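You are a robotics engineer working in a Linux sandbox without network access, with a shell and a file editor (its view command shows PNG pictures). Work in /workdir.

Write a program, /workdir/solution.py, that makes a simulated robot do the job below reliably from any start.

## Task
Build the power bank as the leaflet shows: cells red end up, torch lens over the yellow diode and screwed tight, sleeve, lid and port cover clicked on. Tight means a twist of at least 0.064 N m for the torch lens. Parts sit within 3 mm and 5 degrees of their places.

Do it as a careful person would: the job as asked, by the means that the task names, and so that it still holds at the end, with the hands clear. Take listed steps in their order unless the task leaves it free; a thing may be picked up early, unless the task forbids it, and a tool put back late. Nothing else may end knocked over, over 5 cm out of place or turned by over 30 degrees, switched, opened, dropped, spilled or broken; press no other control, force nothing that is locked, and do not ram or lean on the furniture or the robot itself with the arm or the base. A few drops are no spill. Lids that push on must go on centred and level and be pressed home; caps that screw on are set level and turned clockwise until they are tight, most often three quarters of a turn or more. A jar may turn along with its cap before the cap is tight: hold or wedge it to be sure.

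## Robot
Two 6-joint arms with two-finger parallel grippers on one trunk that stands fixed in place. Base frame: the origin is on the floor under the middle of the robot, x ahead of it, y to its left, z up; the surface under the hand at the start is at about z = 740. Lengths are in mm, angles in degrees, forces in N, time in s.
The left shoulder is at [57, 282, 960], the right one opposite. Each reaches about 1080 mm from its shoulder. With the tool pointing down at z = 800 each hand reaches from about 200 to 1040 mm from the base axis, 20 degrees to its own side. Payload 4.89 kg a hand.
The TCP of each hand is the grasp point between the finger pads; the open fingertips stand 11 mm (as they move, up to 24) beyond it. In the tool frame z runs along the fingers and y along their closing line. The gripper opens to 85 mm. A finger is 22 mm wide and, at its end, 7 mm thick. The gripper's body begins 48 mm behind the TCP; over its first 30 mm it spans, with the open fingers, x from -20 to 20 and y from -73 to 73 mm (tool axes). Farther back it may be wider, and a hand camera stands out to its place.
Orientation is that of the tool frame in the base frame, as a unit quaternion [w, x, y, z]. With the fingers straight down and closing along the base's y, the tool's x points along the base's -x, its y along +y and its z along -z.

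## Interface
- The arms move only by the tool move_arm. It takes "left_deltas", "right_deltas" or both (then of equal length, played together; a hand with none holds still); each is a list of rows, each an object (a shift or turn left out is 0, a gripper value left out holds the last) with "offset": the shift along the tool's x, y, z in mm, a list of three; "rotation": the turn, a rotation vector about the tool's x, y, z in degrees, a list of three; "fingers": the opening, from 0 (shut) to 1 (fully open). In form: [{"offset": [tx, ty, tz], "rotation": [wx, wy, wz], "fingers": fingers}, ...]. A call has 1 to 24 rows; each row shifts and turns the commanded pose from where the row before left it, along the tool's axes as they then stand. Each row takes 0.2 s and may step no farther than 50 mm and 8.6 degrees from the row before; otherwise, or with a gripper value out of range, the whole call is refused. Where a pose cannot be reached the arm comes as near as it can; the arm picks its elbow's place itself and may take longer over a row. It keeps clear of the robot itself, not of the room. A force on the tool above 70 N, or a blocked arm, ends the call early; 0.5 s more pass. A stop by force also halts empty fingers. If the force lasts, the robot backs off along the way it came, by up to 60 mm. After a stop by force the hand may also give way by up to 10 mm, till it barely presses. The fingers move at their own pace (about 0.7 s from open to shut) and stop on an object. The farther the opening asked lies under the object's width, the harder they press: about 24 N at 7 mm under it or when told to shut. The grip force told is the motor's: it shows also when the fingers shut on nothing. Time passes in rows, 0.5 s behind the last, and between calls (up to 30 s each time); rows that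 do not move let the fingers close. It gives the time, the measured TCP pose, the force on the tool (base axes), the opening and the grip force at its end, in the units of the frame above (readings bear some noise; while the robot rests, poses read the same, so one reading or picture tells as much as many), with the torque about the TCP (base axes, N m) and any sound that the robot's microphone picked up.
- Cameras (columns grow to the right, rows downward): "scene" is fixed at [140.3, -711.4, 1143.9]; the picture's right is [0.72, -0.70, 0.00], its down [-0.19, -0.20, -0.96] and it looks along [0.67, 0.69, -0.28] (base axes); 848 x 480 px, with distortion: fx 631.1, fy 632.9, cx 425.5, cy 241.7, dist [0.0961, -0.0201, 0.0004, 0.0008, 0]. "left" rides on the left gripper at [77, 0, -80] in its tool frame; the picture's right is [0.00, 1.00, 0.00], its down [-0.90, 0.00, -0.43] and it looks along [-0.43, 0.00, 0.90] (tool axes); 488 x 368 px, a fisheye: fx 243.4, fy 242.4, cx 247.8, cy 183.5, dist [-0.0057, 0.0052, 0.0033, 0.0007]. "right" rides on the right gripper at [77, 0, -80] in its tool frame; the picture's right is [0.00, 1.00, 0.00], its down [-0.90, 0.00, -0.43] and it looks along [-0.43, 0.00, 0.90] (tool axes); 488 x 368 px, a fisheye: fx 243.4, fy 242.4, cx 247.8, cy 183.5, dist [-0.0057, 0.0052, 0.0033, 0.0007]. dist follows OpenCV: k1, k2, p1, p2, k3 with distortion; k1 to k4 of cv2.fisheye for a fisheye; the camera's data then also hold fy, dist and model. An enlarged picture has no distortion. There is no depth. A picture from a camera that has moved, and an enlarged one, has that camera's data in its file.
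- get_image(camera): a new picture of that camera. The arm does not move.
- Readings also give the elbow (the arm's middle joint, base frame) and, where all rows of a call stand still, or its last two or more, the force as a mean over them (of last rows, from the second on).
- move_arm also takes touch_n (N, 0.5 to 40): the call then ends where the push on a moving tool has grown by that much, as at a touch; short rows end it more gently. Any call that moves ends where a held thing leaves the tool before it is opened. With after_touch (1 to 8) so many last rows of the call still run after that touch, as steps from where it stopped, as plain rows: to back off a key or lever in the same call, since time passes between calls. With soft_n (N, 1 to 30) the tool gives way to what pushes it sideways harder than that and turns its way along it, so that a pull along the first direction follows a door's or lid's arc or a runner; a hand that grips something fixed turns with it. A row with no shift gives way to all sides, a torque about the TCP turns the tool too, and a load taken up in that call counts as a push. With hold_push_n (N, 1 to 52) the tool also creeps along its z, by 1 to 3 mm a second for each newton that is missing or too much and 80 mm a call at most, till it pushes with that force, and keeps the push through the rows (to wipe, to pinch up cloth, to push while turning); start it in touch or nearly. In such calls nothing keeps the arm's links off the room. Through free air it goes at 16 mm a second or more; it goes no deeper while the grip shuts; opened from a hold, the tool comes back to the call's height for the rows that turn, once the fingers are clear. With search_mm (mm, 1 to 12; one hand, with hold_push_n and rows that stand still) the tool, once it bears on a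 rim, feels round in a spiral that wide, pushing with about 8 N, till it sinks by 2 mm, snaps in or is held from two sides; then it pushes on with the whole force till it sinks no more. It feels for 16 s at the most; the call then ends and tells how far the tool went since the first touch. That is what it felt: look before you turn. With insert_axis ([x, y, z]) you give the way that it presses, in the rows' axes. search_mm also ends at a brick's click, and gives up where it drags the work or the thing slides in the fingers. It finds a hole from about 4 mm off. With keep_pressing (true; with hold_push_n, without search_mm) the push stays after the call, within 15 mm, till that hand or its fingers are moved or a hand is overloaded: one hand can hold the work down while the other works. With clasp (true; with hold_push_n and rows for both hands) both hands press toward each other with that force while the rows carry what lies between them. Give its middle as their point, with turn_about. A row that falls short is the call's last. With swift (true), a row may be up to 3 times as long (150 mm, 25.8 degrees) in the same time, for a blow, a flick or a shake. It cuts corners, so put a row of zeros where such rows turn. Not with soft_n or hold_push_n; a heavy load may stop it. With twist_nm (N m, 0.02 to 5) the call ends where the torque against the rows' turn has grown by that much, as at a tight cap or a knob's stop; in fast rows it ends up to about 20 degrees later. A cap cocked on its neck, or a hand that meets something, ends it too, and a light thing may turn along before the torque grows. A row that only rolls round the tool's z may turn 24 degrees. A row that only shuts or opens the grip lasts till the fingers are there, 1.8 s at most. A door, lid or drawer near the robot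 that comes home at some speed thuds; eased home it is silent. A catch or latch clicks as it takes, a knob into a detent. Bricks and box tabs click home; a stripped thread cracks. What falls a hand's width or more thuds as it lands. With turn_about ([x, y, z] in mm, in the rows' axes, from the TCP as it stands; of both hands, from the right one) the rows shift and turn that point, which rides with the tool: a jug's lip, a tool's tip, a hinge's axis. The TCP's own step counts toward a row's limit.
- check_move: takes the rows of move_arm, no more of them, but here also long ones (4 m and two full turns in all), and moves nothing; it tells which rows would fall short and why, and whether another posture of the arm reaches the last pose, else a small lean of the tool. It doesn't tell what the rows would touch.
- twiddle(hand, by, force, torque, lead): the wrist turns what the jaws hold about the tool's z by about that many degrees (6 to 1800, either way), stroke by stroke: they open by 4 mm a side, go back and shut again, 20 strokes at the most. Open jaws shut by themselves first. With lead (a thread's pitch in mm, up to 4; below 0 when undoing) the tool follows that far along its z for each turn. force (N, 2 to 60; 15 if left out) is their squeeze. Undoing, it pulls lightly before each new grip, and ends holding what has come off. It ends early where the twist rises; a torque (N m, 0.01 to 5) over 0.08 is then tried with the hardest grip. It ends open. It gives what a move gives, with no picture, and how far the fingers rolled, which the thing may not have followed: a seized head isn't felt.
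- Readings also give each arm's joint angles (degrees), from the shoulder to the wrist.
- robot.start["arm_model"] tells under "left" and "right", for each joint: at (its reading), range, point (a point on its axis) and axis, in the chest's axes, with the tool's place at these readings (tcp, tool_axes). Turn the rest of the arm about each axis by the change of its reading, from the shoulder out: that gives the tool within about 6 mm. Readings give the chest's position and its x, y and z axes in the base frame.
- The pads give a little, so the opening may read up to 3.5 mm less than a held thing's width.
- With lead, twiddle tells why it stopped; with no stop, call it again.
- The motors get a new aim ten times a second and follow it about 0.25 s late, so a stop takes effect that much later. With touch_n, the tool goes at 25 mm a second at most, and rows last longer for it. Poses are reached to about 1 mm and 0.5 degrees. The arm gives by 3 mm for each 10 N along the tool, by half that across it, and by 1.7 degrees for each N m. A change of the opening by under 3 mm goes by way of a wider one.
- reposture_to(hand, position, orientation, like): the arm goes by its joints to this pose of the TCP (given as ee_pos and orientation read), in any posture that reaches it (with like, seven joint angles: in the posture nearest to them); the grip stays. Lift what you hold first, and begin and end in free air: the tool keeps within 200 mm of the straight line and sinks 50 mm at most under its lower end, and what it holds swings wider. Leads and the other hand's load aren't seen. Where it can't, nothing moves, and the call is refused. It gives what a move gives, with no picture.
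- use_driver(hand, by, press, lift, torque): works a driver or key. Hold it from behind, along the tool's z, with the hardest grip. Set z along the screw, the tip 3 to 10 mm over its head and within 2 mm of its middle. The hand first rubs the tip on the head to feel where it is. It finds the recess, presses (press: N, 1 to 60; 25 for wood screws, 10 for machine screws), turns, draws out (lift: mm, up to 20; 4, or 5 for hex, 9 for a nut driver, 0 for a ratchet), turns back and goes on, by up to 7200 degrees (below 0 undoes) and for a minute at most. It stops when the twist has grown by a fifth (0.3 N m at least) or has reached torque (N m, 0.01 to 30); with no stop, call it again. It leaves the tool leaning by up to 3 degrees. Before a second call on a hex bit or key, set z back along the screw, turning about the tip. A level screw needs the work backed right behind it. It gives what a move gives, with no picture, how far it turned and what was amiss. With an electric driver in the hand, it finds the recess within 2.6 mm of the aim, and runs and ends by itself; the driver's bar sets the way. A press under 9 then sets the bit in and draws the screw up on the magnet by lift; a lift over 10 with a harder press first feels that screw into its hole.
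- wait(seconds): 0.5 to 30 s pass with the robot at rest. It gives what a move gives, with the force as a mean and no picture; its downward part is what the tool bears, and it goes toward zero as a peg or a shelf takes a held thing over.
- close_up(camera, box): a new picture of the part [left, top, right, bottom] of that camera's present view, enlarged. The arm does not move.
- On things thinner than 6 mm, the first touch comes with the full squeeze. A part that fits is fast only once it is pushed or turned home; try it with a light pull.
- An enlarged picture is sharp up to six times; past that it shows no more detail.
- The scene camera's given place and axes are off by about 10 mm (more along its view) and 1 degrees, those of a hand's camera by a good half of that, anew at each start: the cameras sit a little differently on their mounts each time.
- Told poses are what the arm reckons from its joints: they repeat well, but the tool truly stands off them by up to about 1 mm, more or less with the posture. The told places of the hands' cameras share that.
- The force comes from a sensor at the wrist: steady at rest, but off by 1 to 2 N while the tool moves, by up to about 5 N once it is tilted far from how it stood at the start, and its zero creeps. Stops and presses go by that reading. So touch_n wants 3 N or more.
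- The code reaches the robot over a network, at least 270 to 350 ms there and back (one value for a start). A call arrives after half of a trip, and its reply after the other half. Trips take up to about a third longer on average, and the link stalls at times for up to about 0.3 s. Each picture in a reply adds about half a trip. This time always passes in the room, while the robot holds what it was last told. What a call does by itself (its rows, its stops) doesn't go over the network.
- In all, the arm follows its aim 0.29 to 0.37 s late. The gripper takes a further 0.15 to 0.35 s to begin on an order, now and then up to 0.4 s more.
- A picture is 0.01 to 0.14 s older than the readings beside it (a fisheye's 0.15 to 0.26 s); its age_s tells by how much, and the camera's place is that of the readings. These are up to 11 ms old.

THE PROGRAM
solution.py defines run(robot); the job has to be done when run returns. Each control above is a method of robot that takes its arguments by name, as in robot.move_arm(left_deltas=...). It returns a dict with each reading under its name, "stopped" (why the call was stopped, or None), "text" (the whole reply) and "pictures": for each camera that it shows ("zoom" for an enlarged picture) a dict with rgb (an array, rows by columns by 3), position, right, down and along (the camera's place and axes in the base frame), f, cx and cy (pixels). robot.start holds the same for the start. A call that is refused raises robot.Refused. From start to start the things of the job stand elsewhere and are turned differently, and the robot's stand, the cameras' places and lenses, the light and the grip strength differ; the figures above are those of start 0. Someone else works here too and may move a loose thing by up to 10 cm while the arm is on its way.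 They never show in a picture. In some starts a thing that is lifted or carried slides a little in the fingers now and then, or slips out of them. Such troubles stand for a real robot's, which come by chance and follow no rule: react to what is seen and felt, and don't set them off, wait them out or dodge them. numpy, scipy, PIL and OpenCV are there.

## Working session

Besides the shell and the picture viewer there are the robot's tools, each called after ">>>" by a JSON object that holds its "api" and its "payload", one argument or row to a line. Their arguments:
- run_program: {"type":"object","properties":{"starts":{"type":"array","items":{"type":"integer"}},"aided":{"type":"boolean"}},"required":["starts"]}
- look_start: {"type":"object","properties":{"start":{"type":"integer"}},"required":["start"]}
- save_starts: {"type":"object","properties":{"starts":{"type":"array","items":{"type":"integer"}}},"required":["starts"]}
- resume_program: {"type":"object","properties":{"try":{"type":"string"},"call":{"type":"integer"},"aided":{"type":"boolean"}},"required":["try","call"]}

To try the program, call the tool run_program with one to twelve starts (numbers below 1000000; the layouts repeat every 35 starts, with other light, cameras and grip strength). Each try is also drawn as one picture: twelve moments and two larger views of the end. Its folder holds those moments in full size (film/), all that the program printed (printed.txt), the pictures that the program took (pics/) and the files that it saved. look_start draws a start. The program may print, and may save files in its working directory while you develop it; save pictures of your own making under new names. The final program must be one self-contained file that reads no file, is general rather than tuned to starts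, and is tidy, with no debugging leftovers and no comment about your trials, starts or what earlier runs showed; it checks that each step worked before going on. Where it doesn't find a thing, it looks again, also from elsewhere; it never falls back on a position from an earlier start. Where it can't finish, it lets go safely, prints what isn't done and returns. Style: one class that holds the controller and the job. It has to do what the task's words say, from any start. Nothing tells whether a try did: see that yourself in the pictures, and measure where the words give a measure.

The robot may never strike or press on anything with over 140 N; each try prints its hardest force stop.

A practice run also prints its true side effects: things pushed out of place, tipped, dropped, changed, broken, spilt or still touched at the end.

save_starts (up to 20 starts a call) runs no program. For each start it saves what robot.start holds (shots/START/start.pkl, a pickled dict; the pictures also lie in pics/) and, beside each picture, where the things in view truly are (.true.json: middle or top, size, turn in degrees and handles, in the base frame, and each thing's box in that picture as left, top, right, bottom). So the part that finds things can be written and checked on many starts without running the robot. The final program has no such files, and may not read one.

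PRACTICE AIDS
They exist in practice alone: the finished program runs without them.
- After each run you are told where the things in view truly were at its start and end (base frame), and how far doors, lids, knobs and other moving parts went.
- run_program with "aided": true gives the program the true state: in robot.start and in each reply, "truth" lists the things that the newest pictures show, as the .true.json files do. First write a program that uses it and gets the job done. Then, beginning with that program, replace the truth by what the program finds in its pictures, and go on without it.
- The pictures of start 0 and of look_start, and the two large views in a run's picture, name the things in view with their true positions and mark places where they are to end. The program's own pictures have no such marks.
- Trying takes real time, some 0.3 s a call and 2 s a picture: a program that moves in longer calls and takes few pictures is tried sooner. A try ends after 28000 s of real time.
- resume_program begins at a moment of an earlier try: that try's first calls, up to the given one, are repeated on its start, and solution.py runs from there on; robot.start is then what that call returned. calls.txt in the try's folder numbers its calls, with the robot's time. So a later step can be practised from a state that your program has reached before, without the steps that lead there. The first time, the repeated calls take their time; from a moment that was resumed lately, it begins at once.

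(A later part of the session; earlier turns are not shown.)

```bash
cd /workdir; cp tmp/solution_062.py solution.py; d=$(ls -d runs/*_start243 | tail -1); sed -n '/STEP 15/,$p' $d/log.txt | cut -c1-230
```

```text
    ===== STEP 15 sleeve at call 231 real 631
    attempt at call 231
    plan fit sleeve [915.12 189.91 747.87] yaw 89.9 tilt 0.0 0.1s None
    plan aside0 sleeve [915.12 189.91 747.87] yaw 89.9 tilt 0.0 0.1s left cost 20.9 grasp [ 0.    0.   74.59] tilt 0 open 68 rolls -84 -7
232 t574/634 r pick>travel>travel n17 at [460.2, -400.8, 1019.7] F [0.4, -0.4, -0.6] T [0.07, 0.1, -0.01] w 84.8  
233 t579/638 l rearrange>pick>travel n19 at [915.4, 189.4, 850.6] F [-0.2, -0.2, -0.2] T [0.02, -0.03, 0.01] w 68.5  
234 pic#71 left pick>glance>look
    detect sleeve ['[914.53 190.42 748.48] yaw 89.8 tilt 0.0 sc 1.00'] 
235 t582/641 l rearrange>pick>lower n7 at [914.5, 189.7, 822.2] F [-0.3, 0.4, 0.2] T [-0.06, -0.05, 0.03] w 68.5  
    lowered True off [-0.03 -0.71 -0.87] [ 0.08 -0.09 -0.16] slack 35
236 t584/646 l rearrange>pick>grip n1 at [914.5, 189.7, 822.7] F [0.2, -0.2, 0.7] T [0.03, -0.03, -0.01] w 51.5  
237 t590/654 l rearrange>put_aside>travel n24 at [642.7, 41.0, 843.2] F [-0.2, -0.1, -0.6] T [0.01, -0.03, 0.02] w 51.5  
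238 t592/656 l rearrange>put_aside>travel n3 at [630.3, 34.6, 842.4] F [-0.5, -0.3, -0.7] T [0.03, -0.07, 0.02] w 51.5  
239 t594/658 l rearrange>put_aside>lower n5 at [630.5, 34.6, 825.0] F [-0.4, 0.4, -0.4] T [-0.05, -0.07, 0.02] w 51.5  
    lowered True off [ 0.47 -0.76  0.41] [ 0.08 -0.08 -0.1 ] slack 232
240 t597/662 l rearrange>put_aside>lower n14 at [630.1, 34.9, 815.1] F [-0.4, 0.1, 0.8] T [0.02, -0.09, 0.01] w 51.5 TOUCH 
    lowered True off [ 0.07 -0.46  8.51] [ 0.08 -0.08 -0.1 ] slack 235
241 t599/663 l rearrange>put_aside>let_go n4 at [630.3, 34.8, 845.1] F [-0.5, 0.4, 0.1] T [-0.05, -0.1, -0.02] w 66.9  
    attempt at call 241
    plan fit sleeve [630.03  35.36 740.  ] yaw -90.1 tilt 0.0 0.0s right cost 19.8 grasp [ 0.    0.   74.59] tilt 0 open 68 rolls 62 77
    measure circuit board [864.52 -96.26 822.28] yaw -90.5 tilt 0.0 d [ 0.14 -0.18 -0.72] [-0.02  0.   -0.21] sc 0.97 
242 t603/667 l pick>travel>travel n16 at [460.1, 400.3, 1019.0] F [0.1, -0.1, -0.6] T [0.03, -0.01, -0.01] w 66.9  
243 t608/670 r fit>pick>travel n18 at [631.1, 34.5, 845.8] F [-0.2, -0.6, 0.2] T [0.11, 0.02, 0.02] w 68.0  
244 pic#72 right pick>glance>look
    detect sleeve ['[630.31  34.68 739.97] yaw -90.1 tilt 0.0 sc 1.00'] 
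245 t611/673 r fit>pick>lower n9 at [630.5, 33.8, 813.7] F [0.3, -0.2, -0.2] T [0.05, 0.08, 0.01] w 68.0  
    lowered True off [ 0.19 -0.88 -0.85] [0.32 0.17 0.1 ] slack 193
246 t614/675 r fit>pick>grip n1 at [630.4, 33.9, 814.1] F [0.2, -0.9, -0.2] T [0.15, 0.1, 0.01] w 51.5  
247 t619/682 r fit>travel n24 at [852.9, -90.5, 917.5] F [-0.4, -0.7, -1.2] T [0.12, -0.03, 0.0] w 51.5  
248 t621/684 r fit>travel n3 at [865.8, -96.6, 913.8] F [-0.2, -1.0, -0.6] T [0.16, 0.0, 0.01] w 51.5  
249 pic#73 right insert>measure_hold>look
    measure sleeve [866.82 -95.92 839.92] yaw 89.5 tilt 0.5 d [ 0.69 -1.01  0.71] [-0.53  0.09  0.1 ] sc 0.88 
250 t623/687 r fit>insert>zero_force n5 at [864.6, -97.0, 902.5] F [0.0, -0.6, -0.7] T [0.1, 0.03, -0.01] w 51.5  
251 t629/702 r fit>insert>lower n24 at [865.1, -97.2, 840.7] F [-0.1, -0.7, -0.8] T [0.1, 0.0, 0.01] w 51.5  
252 t631/708 r fit>insert>lower n4 at [865.3, -96.4, 832.0] F [1.3, 1.2, -2.1] T [0.3, -0.15, 0.06] w 51.5 TOUCH {'heard': 'snap'}
    lowered True off [1.12 0.66 3.12] [ 0.13  0.01 -0.13] slack 51
253 t633/714 r fit>fasten>click_home n4 at [865.0, -96.5, 832.0] F [0.7, 1.5, 1.2] T [0.23, -0.18, 0.06] w 51.5  
254 t634/722 r fit>fasten>click_home n4 at [864.9, -96.5, 831.9] F [0.4, 1.3, 3.2] T [0.25, -0.21, 0.07] w 51.5  
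255 t636/732 r fasten>click_home>ease n5 at [864.9, -96.7, 832.0] F [1.9, 1.7, -1.8] T [0.22, -0.2, 0.09] w 51.5  
256 t638/741 r fasten>click_home>ease n5 at [865.2, -96.6, 833.7] F [0.0, -0.5, -6.8] T [0.16, -0.07, 0.01] w 51.5  
257 t640/749 r fit>fasten>click_home n4 at [865.1, -96.7, 832.2] F [-1.0, -0.2, -2.2] T [0.15, -0.06, 0.02] w 51.5  
258 t642/755 r fit>fasten>let_go n4 at [865.3, -97.2, 862.6] F [-0.3, -0.7, -0.6] T [0.13, 0.0, -0.02] w 64.8  
259 t645/758 r fit>confirm>travel n6 at [865.1, -97.1, 897.9] F [0.0, -1.0, -0.2] T [0.17, 0.04, -0.01] w 85.1  
260 pic#74 right fit>confirm>look
    measure sleeve [864.49 -95.74 758.13] yaw 89.4 tilt 0.1 d [0.53 0.03 0.13] [ 0.07 -0.07 -0.08] sc 1.00 
    ===== STEP 16 lid at call 260 real 759
    attempt at call 260
    plan fit lid [914.38  50.48 748.34] yaw -90.2 tilt 0.0 0.3s None
    plan aside0 lid [914.38  50.48 748.34] yaw -90.2 tilt 0.0 0.5s left cost 26.7 grasp [-2.86  0.   28.42] tilt 8 open 68 rolls -77 -8
261 t651/763 r pick>travel>travel n18 at [459.7, -399.9, 1020.2] F [-0.2, -0.5, -0.5] T [0.09, 0.01, 0.0] w 85.1  
262 t655/767 l rearrange>pick>travel n19 at [909.4, 52.1, 848.0] F [-1.0, 0.4, -0.8] T [-0.05, -0.14, 0.04] w 66.9  
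263 pic#75 left pick>glance>look
    detect lid ['[914.49  50.14 748.46] yaw -90.1 tilt 0.0 sc 1.00'] 
264 t660/772 l rearrange>pick>lower n16 at [914.2, 51.2, 777.7] F [-0.9, 0.5, -0.4] T [-0.06, -0.13, 0.05] w 66.9  
    lowered True off [-0.3  -1.8   0.82] [-0.01  0.05 -0.06] slack 7
265 t663/777 l rearrange>pick>grip n1 at [914.2, 51.3, 778.2] F [-1.1, 0.6, 2.1] T [-0.05, -0.09, 0.03] w 51.5  
266 t669/784 l rearrange>put_aside>travel n24 at [627.2, 36.8, 796.9] F [-0.2, 0.5, 0.2] T [-0.08, -0.05, 0.04] w 51.5  
267 t670/786 l rearrange>put_aside>lower n5 at [627.4, 36.5, 778.6] F [-0.9, 0.4, -0.9] T [-0.05, -0.13, 0.04] w 51.5  
    lowered True off [-0.15 -0.3   0.18] [-0.09 -0.29  0.02] slack 277
268 t673/789 l rearrange>put_aside>lower n13 at [627.2, 36.9, 770.5] F [-0.9, 0.3, 0.4] T [-0.05, -0.12, 0.04] w 51.5 TOUCH 
    lowered True off [-0.35  0.1  10.08] [-0.06 -0.18  0.02] slack 278
269 t675/791 l rearrange>put_aside>let_go n4 at [627.2, 37.1, 800.6] F [-1.3, 0.1, -0.9] T [-0.04, -0.21, 0.02] w 66.4  
    attempt at call 269
    plan fit lid [630.03  35.36 740.  ] yaw -30.1 tilt 0.0 0.2s right cost 21.8 grasp [ 0.    0.   27.09] tilt 0 open 68 rolls 122 76
    measure sleeve [864.56 -95.74 758.13] yaw -90.6 tilt 0.1 d [-0.53  0.04  0.13] [-0.01  0.06 -0.07] sc 1.00 
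270 t679/795 l pick>travel>travel n16 at [460.7, 401.0, 1019.4] F [-0.2, 0.1, 0.0] T [-0.01, -0.05, 0.0] w 66.4  
271 t686/799 r fit>pick>travel n24 at [627.9, 36.2, 846.4] F [-0.1, -0.7, -0.4] T [0.11, 0.02, 0.01] w 68.5  
272 pic#76 right pick>glance>look
    detect lid ['[628.41  35.74 740.31] yaw -30.0 tilt 0.0 sc 0.99'] 
273 t691/804 r fit>pick>lower n17 at [627.5, 36.1, 767.4] F [-0.1, -0.7, -0.2] T [0.12, 0.03, 0.02] w 68.5  
    lowered True off [-0.91  0.37  0.  ] [ 0.06  0.23 -0.16] slack 199
274 t693/806 r fit>pick>grip n1 at [627.6, 36.0, 767.8] F [-0.4, -0.7, 0.0] T [0.13, -0.04, 0.0] w 51.5  
275 t699/813 r fit>travel n24 at [839.2, -80.6, 875.9] F [-0.2, -0.4, -0.8] T [0.07, -0.01, 0.02] w 51.5  
276 t700/814 r fit>travel n4 at [864.6, -94.7, 875.6] F [-0.1, -0.7, -0.9] T [0.11, 0.01, 0.0] w 51.5  
277 pic#77 right insert>measure_hold>look
    measure lid [864.7  -95.36 847.82] yaw -90.6 tilt 0.2 d [ 0.59  0.1  -0.7 ] [ 0.03  0.35 -0.11] sc 0.98 
278 t703/819 r fit>insert>zero_force n5 at [863.9, -94.0, 864.3] F [-0.2, -0.6, -0.6] T [0.12, 0.0, 0.02] w 51.5  
279 t705/824 r fit>insert>lower n7 at [864.1, -94.2, 858.0] F [-0.4, -1.5, -0.5] T [0.13, -0.01, 0.02] w 51.5 TOUCH 
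    lowered True off [-0.38  0.78  5.72] [ 0.03 -0.19  0.02] slack 47
280 t707/830 r fit>fasten>click_home n4 at [864.2, -94.4, 857.0] F [-0.4, -1.4, -0.8] T [0.19, -0.05, 0.01] w 51.5  
281 t709/835 r fit>fasten>click_home n4 at [864.1, -94.4, 855.6] F [-0.1, -0.9, -1.0] T [0.15, 0.01, 0.0] w 51.5  
282 t710/840 r fit>fasten>click_home n4 at [864.2, -94.4, 855.1] F [0.2, -0.6, 2.2] T [0.07, 0.05, 0.0] w 51.5  
283 t712/846 r fit>fasten>click_home n4 at [864.4, -94.4, 855.0] F [0.1, -0.6, 3.9] T [0.07, 0.07, 0.01] w 51.5  
284 t714/852 r fit>fasten>click_home n4 at [864.5, -94.4, 854.9] F [-0.6, -0.6, 7.1] T [0.04, 0.04, 0.02] w 51.5  
285 t715/857 r fit>fasten>click_home n4 at [864.8, -94.3, 854.9] F [-0.6, -0.9, 8.9] T [0.09, 0.08, 0.0] w 51.5  
286 t717/863 r fit>fasten>click_home n4 at [865.3, -94.0, 854.5] F [-1.3, -0.9, 12.5] T [0.17, 0.07, 0.02] w 51.5  
287 t719/868 r fit>fasten>click_home n4 at [865.0, -94.1, 854.4] F [1.0, -0.5, 13.8] T [0.15, 0.11, 0.01] w 51.5  
288 t721/873 r fit>fasten>click_home n4 at [865.1, -94.2, 853.7] F [-1.3, -1.6, 14.4] T [0.17, 0.22, 0.02] w 51.5  {'heard': 'snap'}
289 t723/881 r fasten>click_home>ease n8 at [864.6, -93.9, 853.9] F [1.6, -2.1, 0.0] T [0.15, -0.08, -0.01] w 51.5  
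290 t725/887 r fasten>click_home>ease n5 at [864.5, -94.0, 855.6] F [0.3, -0.7, -7.4] T [0.12, -0.03, 0.0] w 51.5  
291 t727/891 r fit>fasten>click_home n4 at [864.4, -94.3, 853.9] F [-0.3, -0.6, -0.7] T [0.22, 0.03, 0.0] w 51.5  
292 t729/894 r fit>fasten>let_go n4 at [864.6, -94.4, 883.7] F [0.1, -0.5, -0.7] T [0.09, 0.06, 0.0] w 64.3  
293 t731/896 r fit>confirm>travel n6 at [864.4, -94.3, 919.2] F [-0.1, -0.6, -0.5] T [0.09, 0.03, 0.0] w 85.1  
294 pic#78 right fit>confirm>look
    measure lid [864.53 -95.37 826.53] yaw -90.5 tilt 0.2 d [-0.36 -0.03 -0.97] [-0.15  0.17  0.05] sc 1.00 
    ===== STEP 17 torch lens at call 294 real 897
    attempt at call 294
    plan fit torch lens [ 943.66 -340.23  748.  ] yaw -0.1 tilt 0.0 0.0s right cost 20.7 grasp [ 0.    0.   26.93] tilt 0 open 41 rolls 3 4
295 t736/900 r fit>sight_stack>travel n14 at [863.7, -133.6, 928.3] F [-0.1, -0.8, -0.3] T [0.13, 0.03, 0.02] w 85.1  
296 pic#79 right fit>sight_stack>look
    measure lid [864.19 -95.34 826.87] yaw -90.6 tilt 0.1 d [-0.39 -0.38 -0.63] [-0.03 -0.08 -0.06] sc 1.00 
297 t740/903 r fit>pick>travel n11 at [943.9, -340.0, 852.8] F [0.1, -0.8, 0.1] T [0.13, 0.04, 0.02] w 40.8  
298 pic#80 right pick>glance>look
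    detect torch lens ['[ 943.55 -340.18  747.99] yaw -0.1 tilt 0.0 sc 1.00'] 
299 t745/911 r fit>pick>lower n17 at [943.7, -339.7, 774.2] F [0.1, -0.6, -0.2] T [0.1, 0.06, 0.02] w 40.8  
    lowered True off [ 0.15  0.49 -0.73] [ 0.   -0.11  0.02] slack 38
300 t746/912 r fit>pick>grip n1 at [943.7, -339.7, 774.1] F [0.2, -0.6, 0.1] T [0.11, 0.08, 0.02] w 24.8  
301 t752/920 r fit>travel n22 at [863.7, -133.2, 887.7] F [0.3, -0.5, -0.2] T [0.08, 0.08, 0.0] w 24.8  
302 pic#81 right insert>measure_hold>look
    measure torch lens [ 863.66 -133.61  860.98] yaw 14.5 tilt 0.2 d [-0.08 -0.39  0.21] [-0.05 -0.26 -0.  ] sc 0.89 
303 t754/924 r fit>insert>zero_force n5 at [863.7, -133.2, 878.0] F [0.1, -0.3, -0.4] T [0.06, 0.07, 0.01] w 24.8  
304 t757/928 r fit>insert>lower n8 at [863.7, -133.4, 869.3] F [0.5, -0.7, 0.3] T [0.12, 0.08, 0.01] w 24.8 TOUCH 
    lowered True off [-0.18 -0.47  4.08] [-0.08 -0.16 -0.11] slack 58
305 t759/931 r fasten>screw_on>grip n1 at [863.7, -133.4, 869.3] F [0.0, -0.7, -0.1] T [0.12, 0.05, 0.01] w 33.6  
306 t789/983 r fit>fasten>screw_on n0 at [864.0, -133.3, 867.9] F [0.0, -0.8, 0.0] T [0.13, 0.04, 0.0] w 37.6  {'fingers rolled': 500.0, 'strokes': 4}
307 t828/1050 r fit>fasten>screw_on n0 at [864.1, -133.4, 867.0] F [-0.2, -0.6, -0.3] T [0.09, 0.01, -0.01] w 37.6  {'fingers rolled': 500.0, 'strokes': 4}
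308 t851/1090 r fit>fasten>screw_on n0 at [863.9, -133.6, 867.3] F [-0.1, -0.3, -0.4] T [0.05, 0.05, -0.01] w 37.6 the twist at the wrist rose to the torque asked for {'fingers rolled': 52.0, 'strokes': 3}
309 t854/1092 r fit>fasten>screw_on n7 at [863.9, -133.6, 867.3] F [0.0, -0.6, -0.5] T [0.11, 0.05, 0.01] w 37.6  
310 t855/1094 r fasten>screw_on>grip n1 at [863.9, -133.6, 867.3] F [0.0, -0.6, -0.3] T [0.11, 0.05, 0.0] w 24.8  
311 t857/1099 r fit>fasten>screw_on n6 at [863.9, -133.6, 867.3] F [-0.2, -0.7, -0.5] T [0.12, 0.03, 0.04] w 24.8  
312 t859/1104 r fit>fasten>screw_on n6 at [863.9, -133.6, 867.3] F [0.2, -0.5, -0.4] T [0.1, 0.06, 0.07] w 24.8  
313 t861/1109 r fit>fasten>screw_on n6 at [863.9, -133.6, 867.3] F [0.3, -0.1, -0.7] T [0.02, 0.08, 0.07] w 24.8  
314 t864/1114 r fit>fasten>screw_on n6 at [863.9, -133.6, 867.3] F [0.3, -0.2, -0.6] T [0.06, 0.09, 0.1] w 24.8  
315 t866/1120 r fit>fasten>screw_on n6 at [863.9, -133.6, 867.3] F [-0.2, -0.6, -0.5] T [0.11, 0.03, 0.12] w 24.8  
316 t868/1124 r fit>fasten>let_go n4 at [863.5, -133.6, 897.0] F [-0.1, -0.6, -0.7] T [0.11, 0.03, -0.01] w 37.6  
317 t871/1126 r fit>confirm>travel n6 at [864.1, -133.6, 932.6] F [-0.3, -0.8, -0.2] T [0.14, 0.0, 0.0] w 85.1  
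318 pic#82 right fit>confirm>look
    measure torch lens [ 863.43 -133.8   841.99] yaw 14.4 tilt 0.0 d [-0.44 -0.36  0.49] [ 0.   -0.02 -0.  ] sc 1.00 
    ===== STEP 18 port cover at call 318 real 1127
    attempt at call 318
    plan fit port cover [ 910.5  -428.1   747.99] yaw 61.8 tilt 0.0 0.0s right cost 22.7 grasp [ 0.   0.  28.5] tilt 0 open 28 rolls -109 -15
    measure lid [864.75 -95.66 826.97] yaw -91.1 tilt 0.1 d [ 0.31  0.56 -0.53] [-0.08 -0.1  -0.5 ] sc 1.00 
319 t878/1132 r fit>pick>travel n22 at [910.0, -428.4, 853.7] F [-0.1, -0.3, -0.1] T [0.07, 0.04, 0.02] w 28.5  
320 pic#83 right pick>glance>look
    detect port cover ['[ 911.21 -427.85  747.99] yaw 61.7 tilt 0.0 sc 1.00'] 
321 t882/1136 r fit>pick>lower n17 at [911.0, -427.6, 776.7] F [0.1, -0.6, -0.4] T [0.1, 0.08, 0.0] w 28.5  
    lowered True off [-0.21  0.25  0.21] [ 0.37 -0.18  0.14] slack 74
322 t884/1138 r fit>pick>grip n1 at [910.9, -427.5, 776.7] F [-0.1, -0.3, -0.1] T [0.09, 0.05, -0.01] w 12.0  
323 t890/1148 r fit>travel n24 at [880.3, -184.0, 896.9] F [0.1, -0.4, -0.4] T [0.08, 0.06, -0.01] w 12.0  
324 t893/1152 r fit>travel n10 at [865.6, -68.8, 882.6] F [0.0, -0.2, -0.3] T [0.05, 0.04, 0.0] w 12.0  
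325 pic#84 right insert>measure_hold>look
    measure port cover [865.38 -68.99 854.03] yaw -1.3 tilt 0.1 d [-0.16 -0.19 -0.07] [0.01 0.03 0.09] sc 0.92 
326 t896/1155 r fit>insert>zero_force n5 at [865.6, -68.9, 876.5] F [0.5, -0.2, -0.4] T [0.06, 0.14, 0.0] w 12.0  
327 t898/1160 r fit>insert>lower n6 at [865.4, -69.0, 868.9] F [-0.9, -0.7, 0.3] T [0.09, 0.04, 0.02] w 12.0 TOUCH {'heard': 'snap'}
    lowered True off [-0.01  0.27  1.83] [-0.13  0.15  0.15] slack 34
328 t900/1165 r fit>fasten>click_home n4 at [865.3, -68.9, 868.8] F [-0.4, -0.8, 2.4] T [0.15, 0.04, 0.02] w 12.0  
329 t902/1169 r fit>fasten>let_go n4 at [865.4, -69.1, 896.9] F [0.1, -0.3, -0.6] T [0.07, 0.08, -0.01] w 24.0  
330 t905/1172 r fit>confirm>travel n6 at [865.2, -68.9, 932.1] F [-0.3, -0.5, -0.6] T [0.1, 0.02, -0.01] w 85.1  
331 pic#85 right fit>confirm>look
    measure port cover [864.85 -68.8  840.46] yaw -1.5 tilt 2.3 d [-0.43  0.66 -1.04] [-0.28  2.28 -0.41] sc 1.00 
332 t910/1178 r withdraw>travel n18 at [460.5, -400.2, 1019.5] F [0.1, -0.4, -0.5] T [0.07, 0.08, -0.03] w 85.1  
333 t912/1181 l withdraw>travel n5 at [460.7, 401.0, 1019.4] F [-0.5, -0.2, 0.1] T [0.03, -0.06, 0.02] w 66.4  
```

```bash
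cd /workdir; ls; wc -l src/*; cat src/e_job.py
```

```text
dev
ef.py
lib0.py
m1.py
m2.py
m3.py
m4.py
m5.py
m6.py
mont.py
pics
runs
shots
solution.py
src
start0
tmp
truthlist.py
  140 src/a_geometry.py
  184 src/b_parts.py
  207 src/c_vision.py
   81 src/d_robot.py
  181 src/e_job.py
  844 src/f_class.py
 1637 total
# The job

def grip(width, top, tips, span=0.0, fitting=(-1, -1), base=rigid(), scrapes=False, settles=rigid()):
    """A way to take a part: between faces that far apart and that high, up to span beside their middle.

    tips are the heights of the fingertips, in order of preference. fitting is the hand's greatest tilt and
    shift for fitting the part; without it the grip only serves to move the part. The fingers come down
    the z of the base, a frame in the part's own, and close along its y. In a grip that scrapes,
    the corners of the tilted fingers feel for the ground and close along it. settles is how they move the part.
    """
    return Record(width=width, top=top, tips=tips, span=span, fitting=fitting, base=base,
                  scrapes=scrapes, settles=settles)


def thin_grips(width, top, depth):
    sides = (((24, 30), rigid()), ((-1, -1), rigid(z=top, pitch=180)))
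    return [grip(width, top, (tip,), 42, fitting, base, scrapes)
            for fitting, base in sides for tip, scrapes in ((-depth, False), (-0.6, True))]


GRIPS = {"minus plate": thin_grips(42.8, 2, 3.2),
         "deep holder": [grip(46, 30, (14, 20), 45, (24, 30))],
         "cell": [grip(18, 65, (49,), fitting=(24, 0))],
         "shallow holder": [grip(46, 11.5, (3, 5.5, 7.5, 8.8), 45, (24, 30))],
         "plus plate": thin_grips(42.8, 2, 3.7),
         "circuit board": thin_grips(36, 1.6, 2.6),
         "sleeve": [grip(52, 74, (54,), 45, (16, 15))],
         "lid": [grip(52, 14, (6.5, 1, 9), 45, (16, 15))],
         "torch lens": [grip(25, 14, (3,), fitting=(0, 0))],
         "port cover": [grip(12, 14, (4.2,), fitting=(16, 0)), grip(24, 14, (4.2,), base=rigid(yaw=90))]}


def step(name, on, z, lead, x=0.0, y=0.0, yaw=0.0, ledge=-np.inf, falls=False, clicks=0.0, pull=0.0, screws=False):
    """A part's place over the mat, centred on the part that it goes on.

    lead is how far it slides in, ledge how high over that place the fingertips have to stop,
    falls whether it drops the rest of the way, clicks the hardest push for its catch, and pull
    how far the hand pulls to try that catch.
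    """
    return Record(name=name, on=KINDS[on] if isinstance(on, str) else on, offset=rigid(x, y, z, yaw),
                  lead=lead, ledge=ledge, falls=falls, clicks=clicks, pull=pull, screws=screws)


STEPS = [step("minus plate", "jig", 4, 0, ledge=7.5, falls=True),
         step("deep holder", "jig", 6, 4),
         *[step("cell", deep_holder(BORES[count:]), 6, 12, x, y, ledge=67, falls=True)
           for count, (x, y) in enumerate(BORES)],
         step("shallow holder", "cell pack", 61.5, 9.5),
         step("plus plate", "shallow holder", 73, 6, ledge=0),
         step("circuit board", "plus plate", 75, 4, ledge=0),
         step("sleeve", "circuit board", 10, 68, clicks=20, pull=3.5),
         step("lid", "sleeve", 79.5, 5, clicks=24, pull=3.5),
         step("torch lens", "lid", 93.5, 7, NECK, screws=True),
         step("port cover", "lid", 93.5, 3, PORTS, yaw=90, clicks=11)]
LEVELS = {"jig": 0.0, "cell pack": 6.0, **{step.name: step.offset[2, 3] for step in STEPS}}
FEELING = [(0, 0), (1, 0), (-1, 0), (0, 1), (0, -1), (1.5, 1.5), (-1.5, 1.5), (-1.5, -1.5), (1.5, -1.5)]
THREAD_LENGTH, THREAD_PITCH = 2.8, 1.0

# The bench around the jig, with x away from the robot and z from the mat up

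TABLE_HEIGHT, MAT = 740.0, Record(xs=(-158, 116), ys=(-364, 350), thickness=8.0)
FLOOR = np.vstack([block((-500, 600), (-900, 900), (-60, -MAT.thickness)), block(MAT.xs, MAT.ys, (-30, 0))])
RACK = np.vstack([walls(30, 212, 0, 20, 5)] + [slab(30, 22, 0, 20, y=y) for y in (-63, -21, 21, 63)]
                 + [slab(30, 12, 0, 20, y=y) for y in (-100, 100)])
STANDS = np.vstack([posed(rigid(x, 216), RACK) for x in (-120, -60)]
                   + [slab(length, 6, 0, 8, x, y + side * apart) for side in (-1, 1)
                      for length, x, y, apart in ((34, -105, -155, 40), (34, -23, -295, 45), (30, 60, -155, 42))])
LEAFLET = posed(rigid(156, 33, -MAT.thickness, pitch=-50.5), block((0, 345), (-212, 212), (-6, 0)))
SIGNS = np.vstack([LEAFLET, block((165, 375), (-179, 245), (-8, 0)), block((115, 119), (-358, -282), (0, 57))])
AROUND_TRAYS = np.vstack([block((-220, 30), (-700, -389), (-8, 44)), block((-195, 5), (-680, -415), (0, 140)),
                          block((25, 310), (-700, -398), (-8, 15)),
                          block((-120, 180), (366, 600), (-8, 44)), block((-95, 155), (395, 580), (0, 110))])
OVER_THE_JIG = slab(112, 48, 0, 200)
PUT_DOWN_SPOTS = [(x, y) for x in (-235, -300) for y in (0, 130, -130, 260, -260)]

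# Where the cameras look, and by how much the hand is turned for it

SURVEYS = [[(x, y, 0) for y in (-290, -100, 90, 280) for x in (-185, 25)],
           [(x, y, 50) for y in (-320, -170, 0, 170, 300) for x in (-90, 140)]]
SEARCH = [(x, y, turn) for turn in (0, 60, -60) for y in (200, 380, 0, -200, -380) for x in (-90, 100, -300)]
FAR_SEARCH = [(-280, y, turn) for turn in (0, 60) for y in (580, -580)]

# By how much things may seem farther away than they are, as long as a camera is not calibrated

CAMERA_DEPTHS = sorted(range(-40, 41, 8), key=abs)

CRUISE = Record(height=82.0, step=45.0)
CARRY = Record(height=20.0, step=20.0)
STEEPEST_TILT = 55.0
GOOD_SCORE, FAIR_SCORE, FAINT_SCORE = 0.75, 0.68, 0.5
LENS_TORQUE = 0.09
ATTEMPTS = 20

UPRIGHT, UPSIDE_DOWN = [rigid()], [rigid(pitch=180)]
ON_END = [rigid(pitch=pitch) for pitch in (90, -90)]
ON_SIDE = [nudge([0, 0, 0, roll, 0, 0]) for roll in (90, -90)]
LEANING = [rigid(pitch=45) @ rigid(yaw=yaw) for yaw in (0, 90, 180, 270)]
TOPPLING = [rigid(pitch=80) @ rigid(yaw=yaw) for yaw in (0, 180)] + [nudge([0, 0, 0, roll, 0, 0]) for roll in (80, -80)]
ON_RIDGE = [nudge([0, 0, 0, roll, 0, 0]) for roll in (126, -126)]


def first_of(results):
    return next((result for result in results if result is not None), None)


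def solids_of(part):
    return posed(part.pose, part.kind.solids)


def same_poses(kind, pose):
    """All poses in which a part would look the same."""
    return [pose @ rigid(yaw=yaw) for yaw in range(0, 360, kind.period or 15)]


def nearest(poses, wanted):
    return max(poses, key=lambda pose: np.trace(pose[:3, :3].T @ wanted[:3, :3]))


def sits(kind, pose, place, above=2.7):
    """Whether a part is in its place, its underside at most that much too high or too low."""
    error = inv(place) @ nearest(same_poses(kind, pose), place)
    half = kind.solids[:, 12:14].max(0)
    corners = np.array([(x * half[0], y * half[1], 0) for x in (-1, 1) for y in (-1, 1)])
    turn = norm(turn_between(np.eye(4), error)) if kind.period else slant(error[:3, 2])
    return norm(middle_of(kind, error)[:2]) < 2.7 and abs(carried(error, corners)[:, 2]).max() < above and turn < 4


def downward(tools):
    return tools[tools[:, 2, 2] < -np.cos(np.radians(STEEPEST_TILT))]


def placing_tools(places, hold):
    """Poses of the tool that bring a held part to one of the places with the fingers on either side of it."""
    tools = downward(places @ inv(hold))
    return tools[abs(tools[:, 2, 1]) < 0.2]


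def fallen_grips(kind, turn):
    """Ways to take a part that lies turned that way."""
    length, width, top = abs(turn[:3, :3]) @ (*2 * kind.solids[:, 12:14].max(0), kind.height)
    base, tip = rigid(z=kind.height / 2) @ inv(turn) @ rigid(z=-top / 2), max(top / 2 - 7, top - 30)
    return [grip(across, top, (tip, tip + 2.5), max(along / 2 - 12, 6), base=base @ rigid(yaw=yaw))
            for yaw, along, across in ((0, length, width), (90, width, length)) if across < 76]


def grips_from_above(part):
    """The grips that suit a part as it lies. A thin part with one long edge propped up is taken with level fingers."""
    kind, up = part.kind, part.pose[2, :3]
    grips = GRIPS[kind.name] + [grip for turn in ON_END + ON_SIDE + UPSIDE_DOWN for grip in fallen_grips(kind, turn)]
    if kind.height < 3 and 0.08 < abs(up[1]) < 0.5 and abs(up[0]) < 0.1:
        ground = rigid(*part.pose[:2, 3], lowest(solids_of(part)), heading(part.pose[:3, 0]))
        base, side = inv(part.pose) @ ground, grips[0 if up[2] > 0 else 2]
        grips.append(grip(side.width, side.top, (-0.6,), 42, base=base, scrapes=True, settles=base @ inv(side.base)))
    return [grip for grip in grips if slant(grip.base[:3, 2], up) < 60]


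def grasps(part, fitting):
    """Poses of the tool in a part's frame for fitting it or for only moving it, the handiest first.

    A hand that leans reaches farther; the part then settles square between the fingers.
    """
    kind, found = part.kind, []
    for grip in grips_from_above(part):
        steepest, farthest = grip.fitting if fitting else (48, grip.span)
        shifts = np.linspace(-grip.span, grip.span, 7) if grip.span else [0]
        yaws = (0, 180) if kind.period == 360 or slant(grip.base[:3, 2]) > 1 else (0,)
        for tilt, lean, shift, (rank, tip), spare, yaw in itertools.product(
                range(-48, 49, 8), (0,) if fitting else (0, -7, 7), shifts, enumerate(grip.tips), (16, 8), yaws):
            sag = (grip.width + spare + 16) / 2 * np.sin(np.radians(abs(lean)))
            if (abs(tilt) > steepest or abs(shift) > farthest or grip.scrapes and abs(tilt) < 16
                    or lean and (not kind.period or tip + 1.7 * sag > grip.top - 3)):
                continue
            height = tip + sag + 11 * np.sin(np.radians(abs(tilt)))
            middle = grip.base @ rigid(z=height, yaw=yaw) @ rigid(shift) @ FINGERS_DOWN
            hand = rigid(pitch=tilt) @ rigid(z=-finger_length(grip.width))
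            cost = abs(tilt) / 2.5 + 1.5 * abs(lean) + abs(shift) / 4 + (shift / 15) ** 2 + 3 * rank + (16 - spare) / 2
            tool = shifted(middle @ nudge([0, 0, 0, lean, 0, 0]) @ hand, 3 * grip.scrapes * grip.base[:3, 2])
            hold = inv(middle @ hand) @ grip.settles
            found.append(Record(tool=tool, hold=hold, cost=cost + 12 * grip.scrapes, scrapes=grip.scrapes,
                                width=grip.width, opening=min(grip.width + spare, 85)))
    return sorted(found, key=lambda grasp: grasp.cost)
```

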